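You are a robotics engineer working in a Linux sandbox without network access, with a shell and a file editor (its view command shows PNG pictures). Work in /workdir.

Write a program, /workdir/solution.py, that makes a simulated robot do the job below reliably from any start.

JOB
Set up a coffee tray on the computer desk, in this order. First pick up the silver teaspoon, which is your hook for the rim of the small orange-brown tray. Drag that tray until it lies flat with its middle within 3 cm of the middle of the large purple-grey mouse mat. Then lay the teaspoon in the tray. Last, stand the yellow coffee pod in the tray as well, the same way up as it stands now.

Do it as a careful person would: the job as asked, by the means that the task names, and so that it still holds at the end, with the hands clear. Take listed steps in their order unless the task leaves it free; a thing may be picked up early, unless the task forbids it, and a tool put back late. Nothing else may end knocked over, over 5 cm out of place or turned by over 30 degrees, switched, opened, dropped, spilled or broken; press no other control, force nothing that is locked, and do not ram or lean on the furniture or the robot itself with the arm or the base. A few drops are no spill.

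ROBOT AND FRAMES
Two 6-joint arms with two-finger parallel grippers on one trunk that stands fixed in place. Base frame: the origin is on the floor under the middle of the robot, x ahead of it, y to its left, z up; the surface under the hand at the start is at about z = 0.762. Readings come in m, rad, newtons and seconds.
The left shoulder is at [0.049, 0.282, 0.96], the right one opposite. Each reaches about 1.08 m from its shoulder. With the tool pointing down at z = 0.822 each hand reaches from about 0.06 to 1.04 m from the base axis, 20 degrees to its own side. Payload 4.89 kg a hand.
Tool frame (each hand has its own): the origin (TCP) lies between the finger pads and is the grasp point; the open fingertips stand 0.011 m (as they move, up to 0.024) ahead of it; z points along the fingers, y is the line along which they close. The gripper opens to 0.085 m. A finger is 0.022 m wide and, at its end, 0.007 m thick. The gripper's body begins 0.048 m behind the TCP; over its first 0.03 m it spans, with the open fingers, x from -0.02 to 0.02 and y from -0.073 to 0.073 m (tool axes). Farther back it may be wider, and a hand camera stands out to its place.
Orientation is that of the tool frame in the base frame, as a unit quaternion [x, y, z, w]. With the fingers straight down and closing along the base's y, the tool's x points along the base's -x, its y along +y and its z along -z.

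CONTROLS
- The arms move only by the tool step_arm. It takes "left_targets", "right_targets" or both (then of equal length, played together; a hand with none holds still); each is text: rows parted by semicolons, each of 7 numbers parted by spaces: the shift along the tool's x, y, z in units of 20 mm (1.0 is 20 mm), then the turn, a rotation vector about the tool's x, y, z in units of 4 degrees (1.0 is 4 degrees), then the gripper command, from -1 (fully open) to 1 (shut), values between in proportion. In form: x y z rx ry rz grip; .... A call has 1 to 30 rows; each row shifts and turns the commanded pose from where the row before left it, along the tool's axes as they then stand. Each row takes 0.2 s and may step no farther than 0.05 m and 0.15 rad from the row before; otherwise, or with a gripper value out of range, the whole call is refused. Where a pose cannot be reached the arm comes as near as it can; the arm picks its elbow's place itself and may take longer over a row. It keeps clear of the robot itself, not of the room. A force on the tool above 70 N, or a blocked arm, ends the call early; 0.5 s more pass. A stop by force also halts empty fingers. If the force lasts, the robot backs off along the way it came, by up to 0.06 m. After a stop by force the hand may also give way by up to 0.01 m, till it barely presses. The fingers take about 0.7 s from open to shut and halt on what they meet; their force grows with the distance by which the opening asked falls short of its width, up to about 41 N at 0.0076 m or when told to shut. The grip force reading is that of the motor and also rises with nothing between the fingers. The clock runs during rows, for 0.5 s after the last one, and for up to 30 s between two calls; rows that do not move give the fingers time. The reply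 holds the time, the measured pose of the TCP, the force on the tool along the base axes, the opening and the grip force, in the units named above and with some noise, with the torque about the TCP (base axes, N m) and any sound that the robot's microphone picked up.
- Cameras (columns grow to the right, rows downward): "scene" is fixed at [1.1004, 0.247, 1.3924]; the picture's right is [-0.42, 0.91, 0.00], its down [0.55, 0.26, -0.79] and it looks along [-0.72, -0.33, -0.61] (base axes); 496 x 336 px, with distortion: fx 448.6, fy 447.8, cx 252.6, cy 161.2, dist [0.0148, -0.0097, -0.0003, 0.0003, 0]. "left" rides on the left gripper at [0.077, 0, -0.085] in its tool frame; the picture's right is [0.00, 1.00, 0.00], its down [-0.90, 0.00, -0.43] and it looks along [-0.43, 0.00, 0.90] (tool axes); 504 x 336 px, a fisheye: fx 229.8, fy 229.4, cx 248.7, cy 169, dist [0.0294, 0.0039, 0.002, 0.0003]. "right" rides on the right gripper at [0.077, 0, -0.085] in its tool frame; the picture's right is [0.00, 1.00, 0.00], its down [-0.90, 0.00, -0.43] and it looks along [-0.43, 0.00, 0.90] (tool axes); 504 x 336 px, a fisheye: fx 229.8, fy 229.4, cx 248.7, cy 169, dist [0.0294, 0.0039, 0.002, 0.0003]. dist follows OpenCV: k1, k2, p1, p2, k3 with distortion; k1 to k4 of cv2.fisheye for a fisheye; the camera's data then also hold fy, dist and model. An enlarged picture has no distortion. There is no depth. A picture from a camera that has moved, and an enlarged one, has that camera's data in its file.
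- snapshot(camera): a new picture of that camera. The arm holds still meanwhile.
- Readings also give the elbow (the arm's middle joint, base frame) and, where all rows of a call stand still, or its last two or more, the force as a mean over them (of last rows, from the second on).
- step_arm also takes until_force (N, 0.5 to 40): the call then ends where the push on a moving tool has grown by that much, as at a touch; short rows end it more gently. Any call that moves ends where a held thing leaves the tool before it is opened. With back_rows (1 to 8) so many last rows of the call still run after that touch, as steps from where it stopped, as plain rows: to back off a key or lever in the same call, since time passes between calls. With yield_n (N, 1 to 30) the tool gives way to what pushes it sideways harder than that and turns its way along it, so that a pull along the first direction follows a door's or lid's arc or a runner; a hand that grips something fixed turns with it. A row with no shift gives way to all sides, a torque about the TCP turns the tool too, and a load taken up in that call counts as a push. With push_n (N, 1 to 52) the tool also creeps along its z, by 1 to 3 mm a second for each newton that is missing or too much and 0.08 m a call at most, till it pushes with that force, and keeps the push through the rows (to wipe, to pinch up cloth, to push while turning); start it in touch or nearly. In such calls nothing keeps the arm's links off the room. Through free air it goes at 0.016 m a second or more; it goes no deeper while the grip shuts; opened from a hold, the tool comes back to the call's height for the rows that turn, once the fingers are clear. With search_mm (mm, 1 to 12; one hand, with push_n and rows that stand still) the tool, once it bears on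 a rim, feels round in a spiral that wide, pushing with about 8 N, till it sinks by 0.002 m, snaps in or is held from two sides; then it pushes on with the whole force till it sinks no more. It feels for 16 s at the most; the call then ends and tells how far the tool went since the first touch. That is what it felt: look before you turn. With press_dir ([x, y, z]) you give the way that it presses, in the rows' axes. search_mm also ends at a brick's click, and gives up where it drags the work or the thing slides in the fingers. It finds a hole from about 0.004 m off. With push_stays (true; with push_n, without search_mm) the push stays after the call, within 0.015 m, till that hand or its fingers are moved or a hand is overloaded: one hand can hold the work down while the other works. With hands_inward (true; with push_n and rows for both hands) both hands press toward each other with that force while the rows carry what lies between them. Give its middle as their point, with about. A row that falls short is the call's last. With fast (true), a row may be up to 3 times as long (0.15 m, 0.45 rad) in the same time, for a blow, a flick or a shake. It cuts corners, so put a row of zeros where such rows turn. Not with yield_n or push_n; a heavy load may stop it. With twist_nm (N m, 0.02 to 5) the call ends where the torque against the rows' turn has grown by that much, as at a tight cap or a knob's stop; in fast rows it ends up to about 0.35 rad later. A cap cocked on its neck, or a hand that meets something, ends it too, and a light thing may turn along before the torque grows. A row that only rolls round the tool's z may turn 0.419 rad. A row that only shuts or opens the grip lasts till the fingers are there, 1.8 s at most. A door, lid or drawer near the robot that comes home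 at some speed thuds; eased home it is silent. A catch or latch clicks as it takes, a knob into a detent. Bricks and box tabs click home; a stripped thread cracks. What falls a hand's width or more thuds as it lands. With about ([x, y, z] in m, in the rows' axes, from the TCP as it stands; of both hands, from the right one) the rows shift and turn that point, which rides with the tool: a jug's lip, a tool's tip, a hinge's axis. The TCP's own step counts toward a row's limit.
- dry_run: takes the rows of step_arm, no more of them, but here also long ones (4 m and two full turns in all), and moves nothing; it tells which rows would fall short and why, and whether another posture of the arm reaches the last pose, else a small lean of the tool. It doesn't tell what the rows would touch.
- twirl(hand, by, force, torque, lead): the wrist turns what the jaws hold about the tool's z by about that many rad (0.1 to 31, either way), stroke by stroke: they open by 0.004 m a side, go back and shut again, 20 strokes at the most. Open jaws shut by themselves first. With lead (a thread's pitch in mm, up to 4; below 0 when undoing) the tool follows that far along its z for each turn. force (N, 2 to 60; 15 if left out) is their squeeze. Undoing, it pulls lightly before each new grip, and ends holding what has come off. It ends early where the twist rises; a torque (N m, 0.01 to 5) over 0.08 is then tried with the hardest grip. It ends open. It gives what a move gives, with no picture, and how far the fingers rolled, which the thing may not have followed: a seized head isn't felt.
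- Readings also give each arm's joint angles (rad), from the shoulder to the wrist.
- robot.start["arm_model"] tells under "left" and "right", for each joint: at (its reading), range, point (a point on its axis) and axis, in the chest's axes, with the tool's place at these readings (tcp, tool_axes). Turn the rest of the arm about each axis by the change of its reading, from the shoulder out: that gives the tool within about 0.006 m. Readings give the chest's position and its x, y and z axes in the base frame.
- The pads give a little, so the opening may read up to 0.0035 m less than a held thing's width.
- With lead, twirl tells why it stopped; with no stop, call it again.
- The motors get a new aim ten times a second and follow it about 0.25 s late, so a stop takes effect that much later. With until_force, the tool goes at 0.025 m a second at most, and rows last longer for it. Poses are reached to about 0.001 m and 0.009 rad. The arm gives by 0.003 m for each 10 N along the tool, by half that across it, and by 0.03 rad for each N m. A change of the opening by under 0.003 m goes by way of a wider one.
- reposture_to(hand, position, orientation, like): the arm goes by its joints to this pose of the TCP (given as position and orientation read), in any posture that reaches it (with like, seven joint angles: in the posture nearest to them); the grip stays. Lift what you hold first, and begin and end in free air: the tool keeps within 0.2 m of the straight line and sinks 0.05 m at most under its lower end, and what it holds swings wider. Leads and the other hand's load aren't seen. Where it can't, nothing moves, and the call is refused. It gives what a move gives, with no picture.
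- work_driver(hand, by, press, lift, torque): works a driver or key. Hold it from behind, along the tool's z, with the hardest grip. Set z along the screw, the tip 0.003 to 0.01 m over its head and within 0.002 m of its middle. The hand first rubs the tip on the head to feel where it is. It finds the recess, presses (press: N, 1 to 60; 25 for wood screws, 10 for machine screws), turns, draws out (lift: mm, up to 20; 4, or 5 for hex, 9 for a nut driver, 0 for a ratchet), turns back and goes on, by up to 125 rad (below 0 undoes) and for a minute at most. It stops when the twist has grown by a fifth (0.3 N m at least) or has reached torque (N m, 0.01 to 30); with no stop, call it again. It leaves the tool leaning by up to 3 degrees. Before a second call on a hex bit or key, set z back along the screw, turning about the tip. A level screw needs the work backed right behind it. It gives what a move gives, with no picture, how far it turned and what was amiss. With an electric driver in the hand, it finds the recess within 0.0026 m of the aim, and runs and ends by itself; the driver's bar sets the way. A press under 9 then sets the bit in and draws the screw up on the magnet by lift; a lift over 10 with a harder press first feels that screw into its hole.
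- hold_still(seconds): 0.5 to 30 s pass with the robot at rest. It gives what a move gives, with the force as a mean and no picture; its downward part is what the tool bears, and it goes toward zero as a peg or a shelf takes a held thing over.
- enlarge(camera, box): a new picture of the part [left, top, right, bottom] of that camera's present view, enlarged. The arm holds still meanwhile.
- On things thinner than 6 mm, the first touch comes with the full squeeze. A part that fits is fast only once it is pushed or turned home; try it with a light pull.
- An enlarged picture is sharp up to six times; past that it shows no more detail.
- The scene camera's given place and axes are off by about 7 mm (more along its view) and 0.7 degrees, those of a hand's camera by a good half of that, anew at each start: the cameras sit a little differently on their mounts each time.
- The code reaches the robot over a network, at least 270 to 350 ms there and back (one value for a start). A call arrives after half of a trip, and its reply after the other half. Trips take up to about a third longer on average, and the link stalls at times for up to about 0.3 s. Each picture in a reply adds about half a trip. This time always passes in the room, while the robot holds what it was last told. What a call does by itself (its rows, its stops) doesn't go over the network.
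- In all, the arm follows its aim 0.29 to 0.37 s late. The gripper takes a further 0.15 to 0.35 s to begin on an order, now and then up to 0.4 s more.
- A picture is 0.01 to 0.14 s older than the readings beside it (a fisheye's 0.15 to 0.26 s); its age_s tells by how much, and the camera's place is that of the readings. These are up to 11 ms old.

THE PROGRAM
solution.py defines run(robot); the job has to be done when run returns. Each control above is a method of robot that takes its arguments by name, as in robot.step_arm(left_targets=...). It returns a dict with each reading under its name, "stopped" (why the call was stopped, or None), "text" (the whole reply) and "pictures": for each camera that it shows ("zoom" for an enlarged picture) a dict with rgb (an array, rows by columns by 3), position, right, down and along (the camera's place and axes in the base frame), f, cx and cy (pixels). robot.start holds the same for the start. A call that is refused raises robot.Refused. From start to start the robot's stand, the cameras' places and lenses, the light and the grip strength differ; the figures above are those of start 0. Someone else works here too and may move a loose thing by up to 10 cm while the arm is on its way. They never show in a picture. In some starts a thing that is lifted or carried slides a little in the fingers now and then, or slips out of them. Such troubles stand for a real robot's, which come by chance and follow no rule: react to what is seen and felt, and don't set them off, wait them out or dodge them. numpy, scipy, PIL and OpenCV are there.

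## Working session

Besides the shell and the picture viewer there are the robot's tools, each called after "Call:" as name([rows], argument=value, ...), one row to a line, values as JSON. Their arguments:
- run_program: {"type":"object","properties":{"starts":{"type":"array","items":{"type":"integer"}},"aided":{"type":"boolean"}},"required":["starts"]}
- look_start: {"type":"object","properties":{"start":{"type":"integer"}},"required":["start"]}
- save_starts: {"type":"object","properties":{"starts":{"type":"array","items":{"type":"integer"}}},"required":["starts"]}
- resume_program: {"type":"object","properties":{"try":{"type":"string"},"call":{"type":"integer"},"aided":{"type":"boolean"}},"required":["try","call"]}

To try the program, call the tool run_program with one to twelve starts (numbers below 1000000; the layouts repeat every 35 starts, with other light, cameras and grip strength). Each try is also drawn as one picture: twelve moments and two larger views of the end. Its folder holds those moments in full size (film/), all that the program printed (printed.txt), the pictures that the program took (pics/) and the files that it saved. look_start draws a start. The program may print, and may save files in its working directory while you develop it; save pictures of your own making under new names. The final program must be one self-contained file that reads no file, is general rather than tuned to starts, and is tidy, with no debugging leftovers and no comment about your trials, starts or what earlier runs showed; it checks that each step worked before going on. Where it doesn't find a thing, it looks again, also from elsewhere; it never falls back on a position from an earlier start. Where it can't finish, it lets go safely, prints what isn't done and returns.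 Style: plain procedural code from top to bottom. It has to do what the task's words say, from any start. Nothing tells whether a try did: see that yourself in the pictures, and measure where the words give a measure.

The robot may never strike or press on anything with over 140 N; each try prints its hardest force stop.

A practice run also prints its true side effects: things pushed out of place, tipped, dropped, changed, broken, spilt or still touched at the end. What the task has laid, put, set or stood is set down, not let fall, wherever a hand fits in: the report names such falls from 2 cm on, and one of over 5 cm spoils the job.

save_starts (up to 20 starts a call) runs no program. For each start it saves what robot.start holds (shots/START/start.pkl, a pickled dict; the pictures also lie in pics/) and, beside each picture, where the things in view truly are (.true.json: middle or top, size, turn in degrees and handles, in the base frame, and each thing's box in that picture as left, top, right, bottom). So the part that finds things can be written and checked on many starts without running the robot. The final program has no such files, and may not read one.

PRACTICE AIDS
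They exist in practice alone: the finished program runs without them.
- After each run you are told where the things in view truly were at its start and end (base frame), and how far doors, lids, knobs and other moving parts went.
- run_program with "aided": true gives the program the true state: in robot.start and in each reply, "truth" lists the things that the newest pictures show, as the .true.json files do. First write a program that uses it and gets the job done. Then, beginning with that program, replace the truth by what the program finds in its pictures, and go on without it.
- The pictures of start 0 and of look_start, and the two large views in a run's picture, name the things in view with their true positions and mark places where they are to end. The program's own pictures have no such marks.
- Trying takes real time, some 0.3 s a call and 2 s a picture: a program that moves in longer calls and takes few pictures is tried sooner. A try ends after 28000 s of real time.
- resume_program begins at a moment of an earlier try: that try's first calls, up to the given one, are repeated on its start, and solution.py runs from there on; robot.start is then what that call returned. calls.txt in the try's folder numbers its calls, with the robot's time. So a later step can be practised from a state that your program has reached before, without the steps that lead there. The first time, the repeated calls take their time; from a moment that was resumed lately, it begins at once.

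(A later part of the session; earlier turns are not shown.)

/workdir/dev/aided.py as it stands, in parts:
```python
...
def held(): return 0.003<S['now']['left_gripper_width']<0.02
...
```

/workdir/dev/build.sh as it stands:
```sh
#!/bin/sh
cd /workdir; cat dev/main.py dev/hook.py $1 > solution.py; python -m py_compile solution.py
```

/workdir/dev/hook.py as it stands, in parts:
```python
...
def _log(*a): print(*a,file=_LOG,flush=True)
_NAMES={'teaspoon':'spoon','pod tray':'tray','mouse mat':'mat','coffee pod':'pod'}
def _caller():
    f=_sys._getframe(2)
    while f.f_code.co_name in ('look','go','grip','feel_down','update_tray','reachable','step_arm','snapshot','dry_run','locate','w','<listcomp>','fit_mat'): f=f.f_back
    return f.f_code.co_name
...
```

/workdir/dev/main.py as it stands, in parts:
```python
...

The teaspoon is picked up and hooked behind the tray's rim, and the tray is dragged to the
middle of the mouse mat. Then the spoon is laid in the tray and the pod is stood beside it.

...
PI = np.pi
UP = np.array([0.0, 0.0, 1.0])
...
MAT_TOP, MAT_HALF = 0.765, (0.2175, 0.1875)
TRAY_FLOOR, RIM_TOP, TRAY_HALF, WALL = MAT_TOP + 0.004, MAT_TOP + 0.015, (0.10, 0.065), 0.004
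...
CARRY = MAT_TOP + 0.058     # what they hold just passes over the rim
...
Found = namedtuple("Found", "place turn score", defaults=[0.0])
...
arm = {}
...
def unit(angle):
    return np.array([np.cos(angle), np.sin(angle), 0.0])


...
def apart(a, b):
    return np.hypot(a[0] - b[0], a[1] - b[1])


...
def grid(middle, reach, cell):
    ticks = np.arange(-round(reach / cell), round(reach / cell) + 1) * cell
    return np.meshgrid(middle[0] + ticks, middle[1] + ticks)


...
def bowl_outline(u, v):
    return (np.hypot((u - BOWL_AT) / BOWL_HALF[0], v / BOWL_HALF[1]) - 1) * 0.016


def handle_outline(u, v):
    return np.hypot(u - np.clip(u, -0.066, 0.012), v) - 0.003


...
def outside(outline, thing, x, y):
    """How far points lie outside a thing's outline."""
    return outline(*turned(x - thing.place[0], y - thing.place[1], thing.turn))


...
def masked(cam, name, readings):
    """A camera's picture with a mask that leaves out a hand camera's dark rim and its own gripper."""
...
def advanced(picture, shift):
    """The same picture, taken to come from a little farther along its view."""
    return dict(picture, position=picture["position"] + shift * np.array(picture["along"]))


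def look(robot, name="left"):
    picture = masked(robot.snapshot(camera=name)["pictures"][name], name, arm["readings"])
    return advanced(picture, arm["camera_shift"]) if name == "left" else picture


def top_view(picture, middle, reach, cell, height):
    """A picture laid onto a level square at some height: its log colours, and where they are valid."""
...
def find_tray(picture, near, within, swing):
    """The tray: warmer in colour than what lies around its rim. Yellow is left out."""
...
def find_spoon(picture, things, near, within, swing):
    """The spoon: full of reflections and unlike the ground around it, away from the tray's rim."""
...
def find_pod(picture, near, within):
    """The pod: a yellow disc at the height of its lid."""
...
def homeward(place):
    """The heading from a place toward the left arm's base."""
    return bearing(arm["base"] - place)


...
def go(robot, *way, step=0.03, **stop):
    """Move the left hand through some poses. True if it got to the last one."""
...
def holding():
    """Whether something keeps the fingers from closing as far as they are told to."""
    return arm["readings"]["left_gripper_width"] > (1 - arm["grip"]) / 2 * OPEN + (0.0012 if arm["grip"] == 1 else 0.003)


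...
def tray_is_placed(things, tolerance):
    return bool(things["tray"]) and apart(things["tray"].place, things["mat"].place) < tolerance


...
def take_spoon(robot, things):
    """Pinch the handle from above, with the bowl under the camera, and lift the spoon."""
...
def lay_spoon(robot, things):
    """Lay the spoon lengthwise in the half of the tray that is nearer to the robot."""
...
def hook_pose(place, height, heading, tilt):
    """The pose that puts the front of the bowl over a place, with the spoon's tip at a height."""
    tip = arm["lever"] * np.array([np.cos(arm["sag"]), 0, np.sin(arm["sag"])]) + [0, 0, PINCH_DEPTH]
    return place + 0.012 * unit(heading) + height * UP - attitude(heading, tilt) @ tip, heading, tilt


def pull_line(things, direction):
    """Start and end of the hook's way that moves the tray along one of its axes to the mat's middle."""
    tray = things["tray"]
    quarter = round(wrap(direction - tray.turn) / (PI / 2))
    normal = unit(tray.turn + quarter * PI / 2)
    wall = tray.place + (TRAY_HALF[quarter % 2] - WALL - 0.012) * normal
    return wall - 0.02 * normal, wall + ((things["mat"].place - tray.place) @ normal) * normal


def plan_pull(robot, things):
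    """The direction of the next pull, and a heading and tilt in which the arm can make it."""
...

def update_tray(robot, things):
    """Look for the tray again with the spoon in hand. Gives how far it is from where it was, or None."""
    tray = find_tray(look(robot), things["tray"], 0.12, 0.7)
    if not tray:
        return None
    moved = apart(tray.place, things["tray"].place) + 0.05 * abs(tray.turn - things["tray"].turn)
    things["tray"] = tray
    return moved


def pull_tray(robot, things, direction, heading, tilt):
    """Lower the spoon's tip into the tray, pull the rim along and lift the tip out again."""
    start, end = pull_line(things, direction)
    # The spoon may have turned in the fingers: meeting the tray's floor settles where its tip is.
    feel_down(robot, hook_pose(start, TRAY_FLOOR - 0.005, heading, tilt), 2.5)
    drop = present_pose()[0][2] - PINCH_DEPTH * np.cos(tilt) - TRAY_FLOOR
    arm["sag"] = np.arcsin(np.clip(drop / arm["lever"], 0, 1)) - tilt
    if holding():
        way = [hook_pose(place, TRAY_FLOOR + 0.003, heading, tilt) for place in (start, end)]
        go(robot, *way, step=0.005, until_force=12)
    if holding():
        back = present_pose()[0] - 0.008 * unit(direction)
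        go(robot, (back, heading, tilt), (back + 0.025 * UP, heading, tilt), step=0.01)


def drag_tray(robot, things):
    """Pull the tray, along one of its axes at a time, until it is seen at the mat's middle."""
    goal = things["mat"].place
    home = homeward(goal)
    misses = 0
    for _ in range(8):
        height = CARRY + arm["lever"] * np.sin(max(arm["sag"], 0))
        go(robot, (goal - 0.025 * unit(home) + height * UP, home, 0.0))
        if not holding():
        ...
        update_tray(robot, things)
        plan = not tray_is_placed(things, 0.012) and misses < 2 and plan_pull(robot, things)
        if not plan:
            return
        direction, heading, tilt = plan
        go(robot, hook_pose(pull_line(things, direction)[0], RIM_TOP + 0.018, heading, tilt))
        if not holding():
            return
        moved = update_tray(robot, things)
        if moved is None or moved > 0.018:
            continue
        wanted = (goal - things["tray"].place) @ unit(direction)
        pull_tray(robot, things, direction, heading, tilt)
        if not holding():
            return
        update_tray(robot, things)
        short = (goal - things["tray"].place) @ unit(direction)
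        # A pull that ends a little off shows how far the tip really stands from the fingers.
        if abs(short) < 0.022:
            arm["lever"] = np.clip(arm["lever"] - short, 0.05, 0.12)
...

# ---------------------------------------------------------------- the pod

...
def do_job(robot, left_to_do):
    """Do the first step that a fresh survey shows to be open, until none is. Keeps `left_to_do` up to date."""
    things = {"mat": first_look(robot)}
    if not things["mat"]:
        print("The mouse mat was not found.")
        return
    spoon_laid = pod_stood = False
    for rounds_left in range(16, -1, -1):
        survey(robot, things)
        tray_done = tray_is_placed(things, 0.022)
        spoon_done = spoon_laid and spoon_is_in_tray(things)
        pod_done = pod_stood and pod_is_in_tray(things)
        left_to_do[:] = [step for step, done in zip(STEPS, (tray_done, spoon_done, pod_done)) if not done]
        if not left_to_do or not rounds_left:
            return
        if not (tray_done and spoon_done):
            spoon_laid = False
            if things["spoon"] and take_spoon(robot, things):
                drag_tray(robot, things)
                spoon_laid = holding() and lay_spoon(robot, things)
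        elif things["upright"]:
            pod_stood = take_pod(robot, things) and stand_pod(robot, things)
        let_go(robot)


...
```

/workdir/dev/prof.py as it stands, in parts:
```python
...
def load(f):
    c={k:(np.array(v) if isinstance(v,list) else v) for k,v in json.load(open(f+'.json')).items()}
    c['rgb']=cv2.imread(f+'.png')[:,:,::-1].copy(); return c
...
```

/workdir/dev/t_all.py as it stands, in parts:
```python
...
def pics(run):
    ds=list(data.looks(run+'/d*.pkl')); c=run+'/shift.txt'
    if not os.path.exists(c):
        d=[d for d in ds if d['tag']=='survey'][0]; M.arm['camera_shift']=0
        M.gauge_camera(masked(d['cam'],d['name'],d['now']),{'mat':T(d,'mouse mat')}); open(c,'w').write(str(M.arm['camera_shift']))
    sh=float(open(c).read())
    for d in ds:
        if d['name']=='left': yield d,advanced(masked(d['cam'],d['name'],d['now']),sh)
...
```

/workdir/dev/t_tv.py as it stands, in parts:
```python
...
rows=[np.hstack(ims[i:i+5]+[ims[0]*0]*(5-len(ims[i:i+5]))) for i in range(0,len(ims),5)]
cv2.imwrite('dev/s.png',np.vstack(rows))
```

```bash
cd /workdir && cat > dev/t_lk.py <<'E'
import sys,pickle,cv2,numpy as np,os
sys.path.insert(0,'dev')
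import main as M
from main import *
kind=sys.argv[1]; ims=[]
G={}
_l=M.locate
def ll(likeness,*a):
    G['l']=likeness; return _l(likeness,*a[:-1],0)
M.locate=ll
import glob
for f in sys.argv[2:]:
    f=glob.glob('runs/'+f+'*')[0]
    d=pickle.load(open(f,'rb')); sf=os.path.dirname(f)+'/shift.txt'
    pic=advanced(masked(d['cam'],d['name'],d['now']),float(open(sf).read()) if os.path.exists(sf) else 0)
    def T(n):
        t=d['truth'][n]; return Found(np.array(t['centre'])*[1,1,0],np.radians(t['yaw']))
    th={'mat':T('mouse mat'),'tray':T('pod tray')}
    if kind=='s': t=T('teaspoon'); r=M.find_spoon(pic,th,t,0.12,PI); h=MAT_TOP+0.008; reach=0.125; ol=lambda u,v:np.minimum(bowl_outline(u,v),handle_outline(u,v))
    else: t=T('coffee pod'); r=M.find_pod(pic,t,0.1); h=MAT_TOP+0.041; reach=0.06; ol=pod_outline
    cell=reach/150
    col,seen=top_view(pic,t.place,reach,cell,h)
    im=np.uint8(np.clip(np.exp(col)-8,0,255))[:,:,::-1].copy()
    lk=cv2.resize(np.float32(G['l'](t.place,reach,0.001)),im.shape[:2],interpolation=cv2.INTER_NEAREST)
    im2=cv2.cvtColor(np.uint8(np.clip(lk,0,1)*255),cv2.COLOR_GRAY2BGR)
    x,y=grid(t.place,reach,cell)
    im2[abs(outside(ol,t,x,y))<cell/2]=(0,255,0); im2[abs(outside(ol,r,x,y))<cell/2]=(0,0,255)
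    cv2.putText(im,f[5:-4]+' %.2f'%r.score,(2,12),0,0.4,(0,255,0),1)
    ims.append(np.vstack([im,im2]))
rows=[np.hstack(ims[i:i+5]+[ims[0]*0]*(5-len(ims[i:i+5]))) for i in range(0,len(ims),5)]
cv2.imwrite('dev/s.png',np.vstack(rows))
E
python dev/t_lk.py s 010_start5/d31 011_start3/d14 011_start4/d16 011_start15/d00 011_start8/d00 010_start5/d07 010_start5/d08 010_start0/d02 011_start7/d04 010_start5/d22; cp dev/s.png dev/s1.png;  python dev/t_lk.py p 011_start10/d22 011_start10/d21 011_start8/d14 011_start15/d16 011_start10/d18
```

```text
(no output)
```

View /workdir/dev/s1.png

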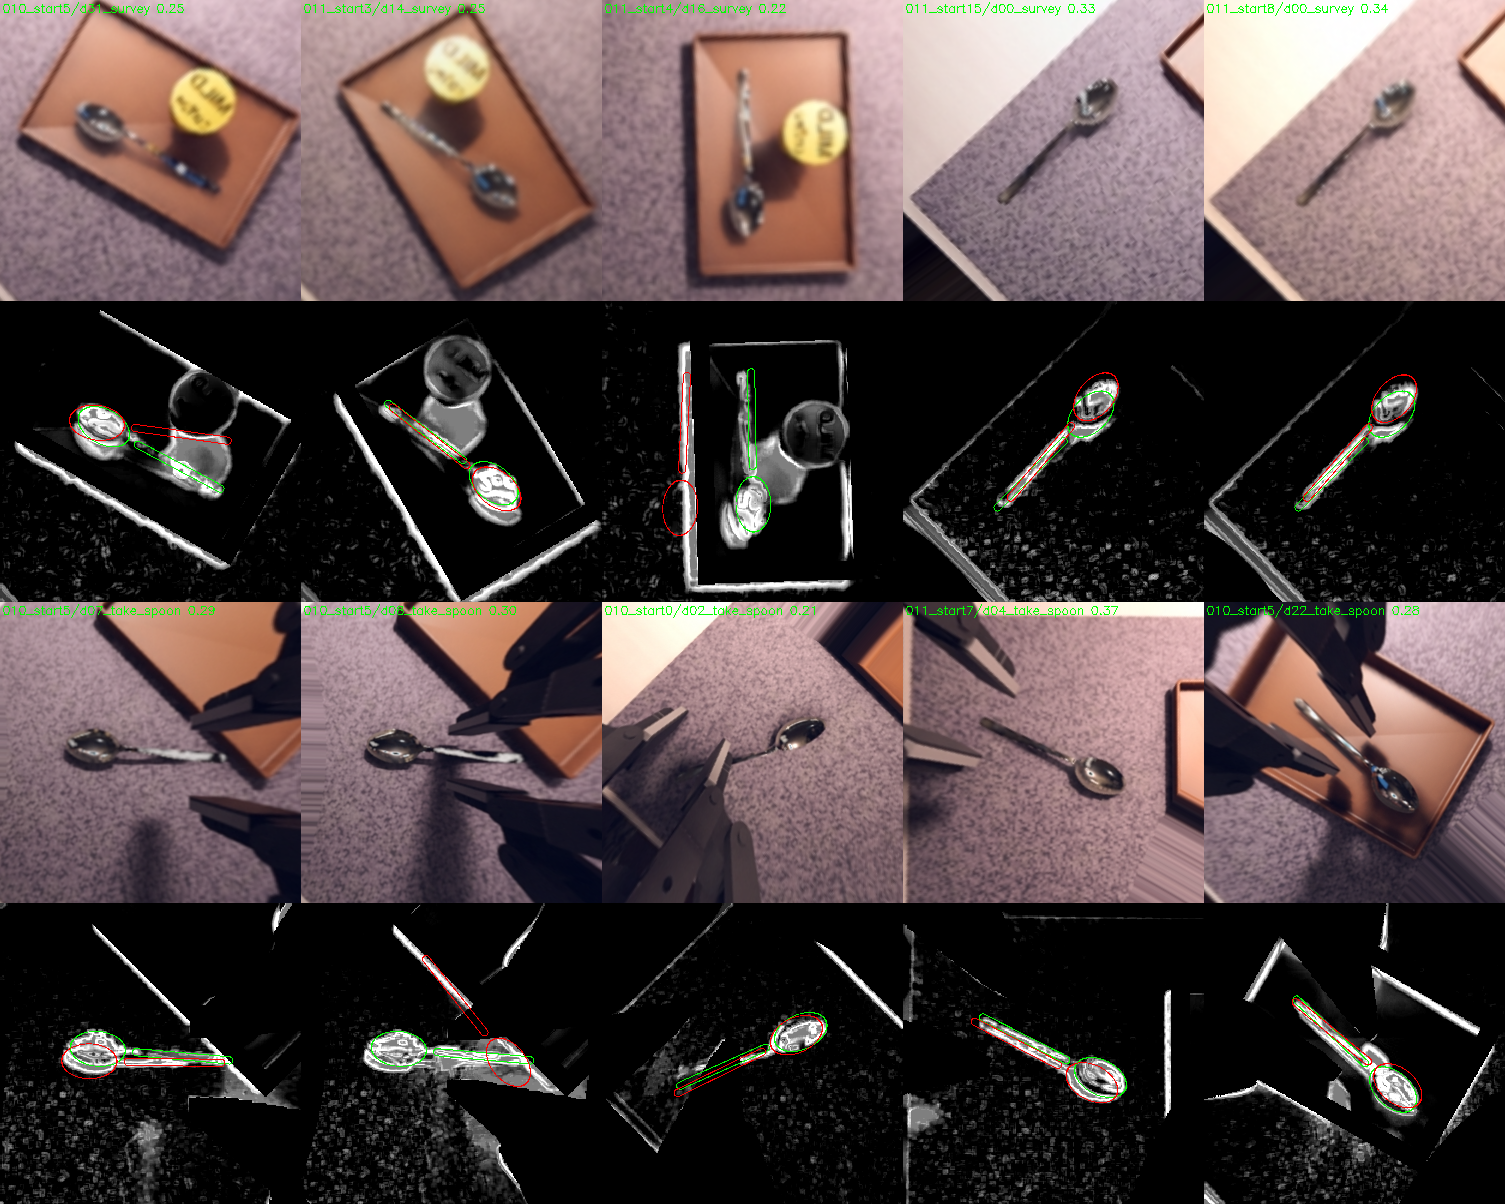

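View /workdir/dev/s.png

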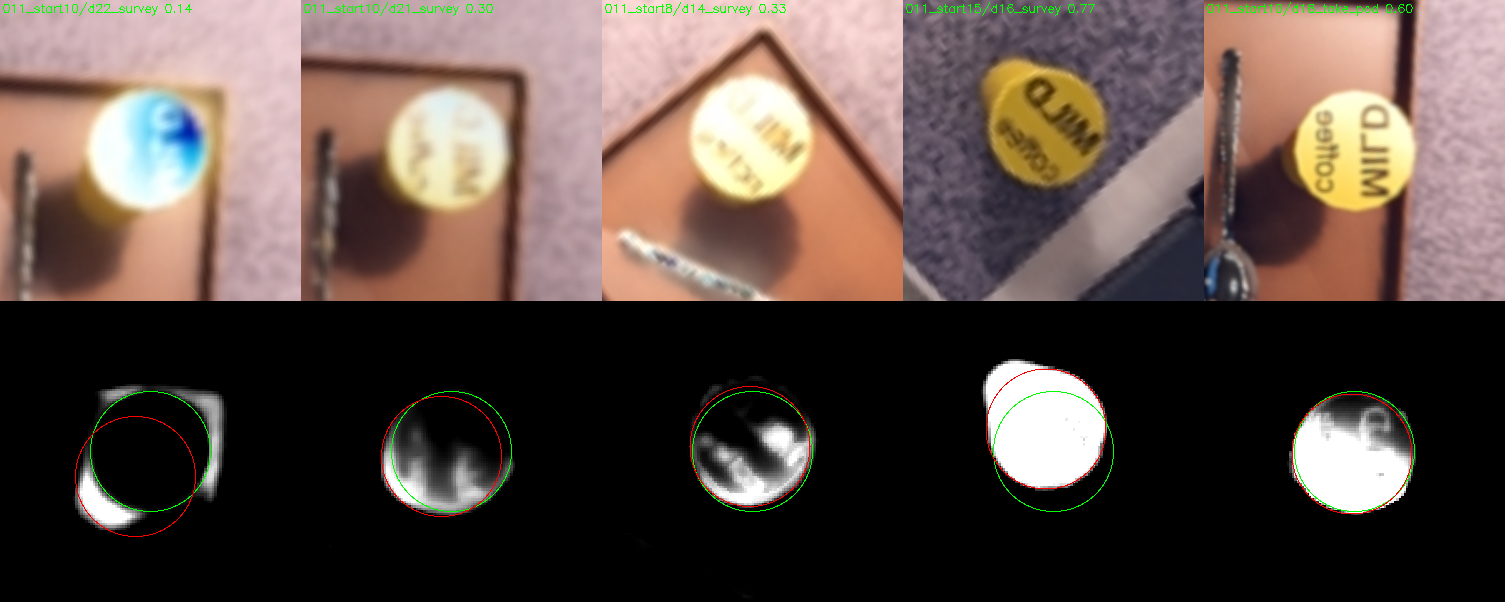

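```bash
cd /workdir && python - <<'E'
s=open('dev/main.py').read()
a=s.index('def update_tray'); b=s.index('def pull_tray')
s=s[:a]+'''def tray_was_moved(robot, things):
    """Look for the tray again before something is lowered into it, and note its place if that is a new one."""
    expected = things["tray"]
    tray = find_tray(look(robot), expected, 0.12, 0.7)
    if not tray or apart(tray.place, expected.place) + 0.05 * abs(tray.turn - expected.turn) < 0.024:
        return False
    things["tray"] = tray
    return True


'''+s[b:]
a=s.index('def drag_tray'); b=s.index('# ---------------------------------------------------------------- the pod')
s=s[:a]+'''def go_to_lookout(robot, things):
    """Carry the spoon to where the camera looks straight onto the mat's middle. True if it is still held."""
    heading = homeward(things["mat"].place)
    height = CARRY + arm["lever"] * np.sin(max(arm["sag"], 0))
    go(robot, (things["mat"].place - 0.025 * unit(heading) + height * UP, heading, 0.0))
    return holding()


def drag_tray(robot, things):
    """Pull the tray to the mat's middle, along one of its axes at a time. False if spoon or tray gets lost."""
    if not go_to_lookout(robot, things):
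        return False
    misses = 0
    for _ in range(8):
        plan = not tray_is_placed(things, 0.012) and misses < 2 and plan_pull(robot, things)
        if not plan:
            break
        direction, heading, tilt = plan
        wanted = (things["mat"].place - things["tray"].place) @ unit(direction)
        go(robot, hook_pose(pull_line(things, direction)[0], RIM_TOP + 0.018, heading, tilt))
        pulled = holding() and not tray_was_moved(robot, things) and pull_tray(robot, things, *plan)
        tray = holding() and go_to_lookout(robot, things) and find_tray(look(robot), things["tray"], wanted + 0.1, 0.7)
        if not tray:
            return False
        things["tray"] = tray
        short = (things["mat"].place - tray.place) @ unit(direction)
        # A pull that ends a little off shows how far the tip really stands from the fingers.
        if pulled and abs(short) < 0.022:
            arm["lever"] = np.clip(arm["lever"] - short, 0.05, 0.12)
        elif pulled and short > 0.7 * wanted:
            misses += 1
    return True


'''+s[b:]
s=s.replace('''    """Lower the spoon's tip into the tray, pull the rim along and lift the tip out again."""''','''    """Lower the spoon's tip into the tray, pull the rim along and lift the tip out. True if it is still held."""''')
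s=s.replace('''        go(robot, (back, heading, tilt), (back + 0.025 * UP, heading, tilt), step=0.01)
''','''        go(robot, (back, heading, tilt), (back + 0.025 * UP, heading, tilt), step=0.01)
    return holding()
''')
s=s.replace("return wall - 0.02 * normal,","return wall - 0.028 * normal,")
s=s.replace('''    moved = update_tray(robot, things)
    if moved is None or moved > 0.02:
        return False
    feel_down''','''    if tray_was_moved(robot, things):
        go(robot, (position, heading, 0.0), step=0.02)
        return False
    feel_down''')
s=s.replace('''            spoon_laid = False
            if things["spoon"] and take_spoon(robot, things):
                drag_tray(robot, things)
                spoon_laid = holding() and lay_spoon(robot, things)
''','''            spoon_laid = (things["spoon"] and take_spoon(robot, things) and drag_tray(robot, things)
                          and lay_spoon(robot, things))
''')
open('dev/main.py','w').write(s)
h=open('dev/hook.py').read()
h=h.replace("'update_tray',","'tray_was_moved','go_to_lookout',")
open('dev/hook.py','w').write(h)
E
sh dev/build.sh
```

```text
(no output)
```

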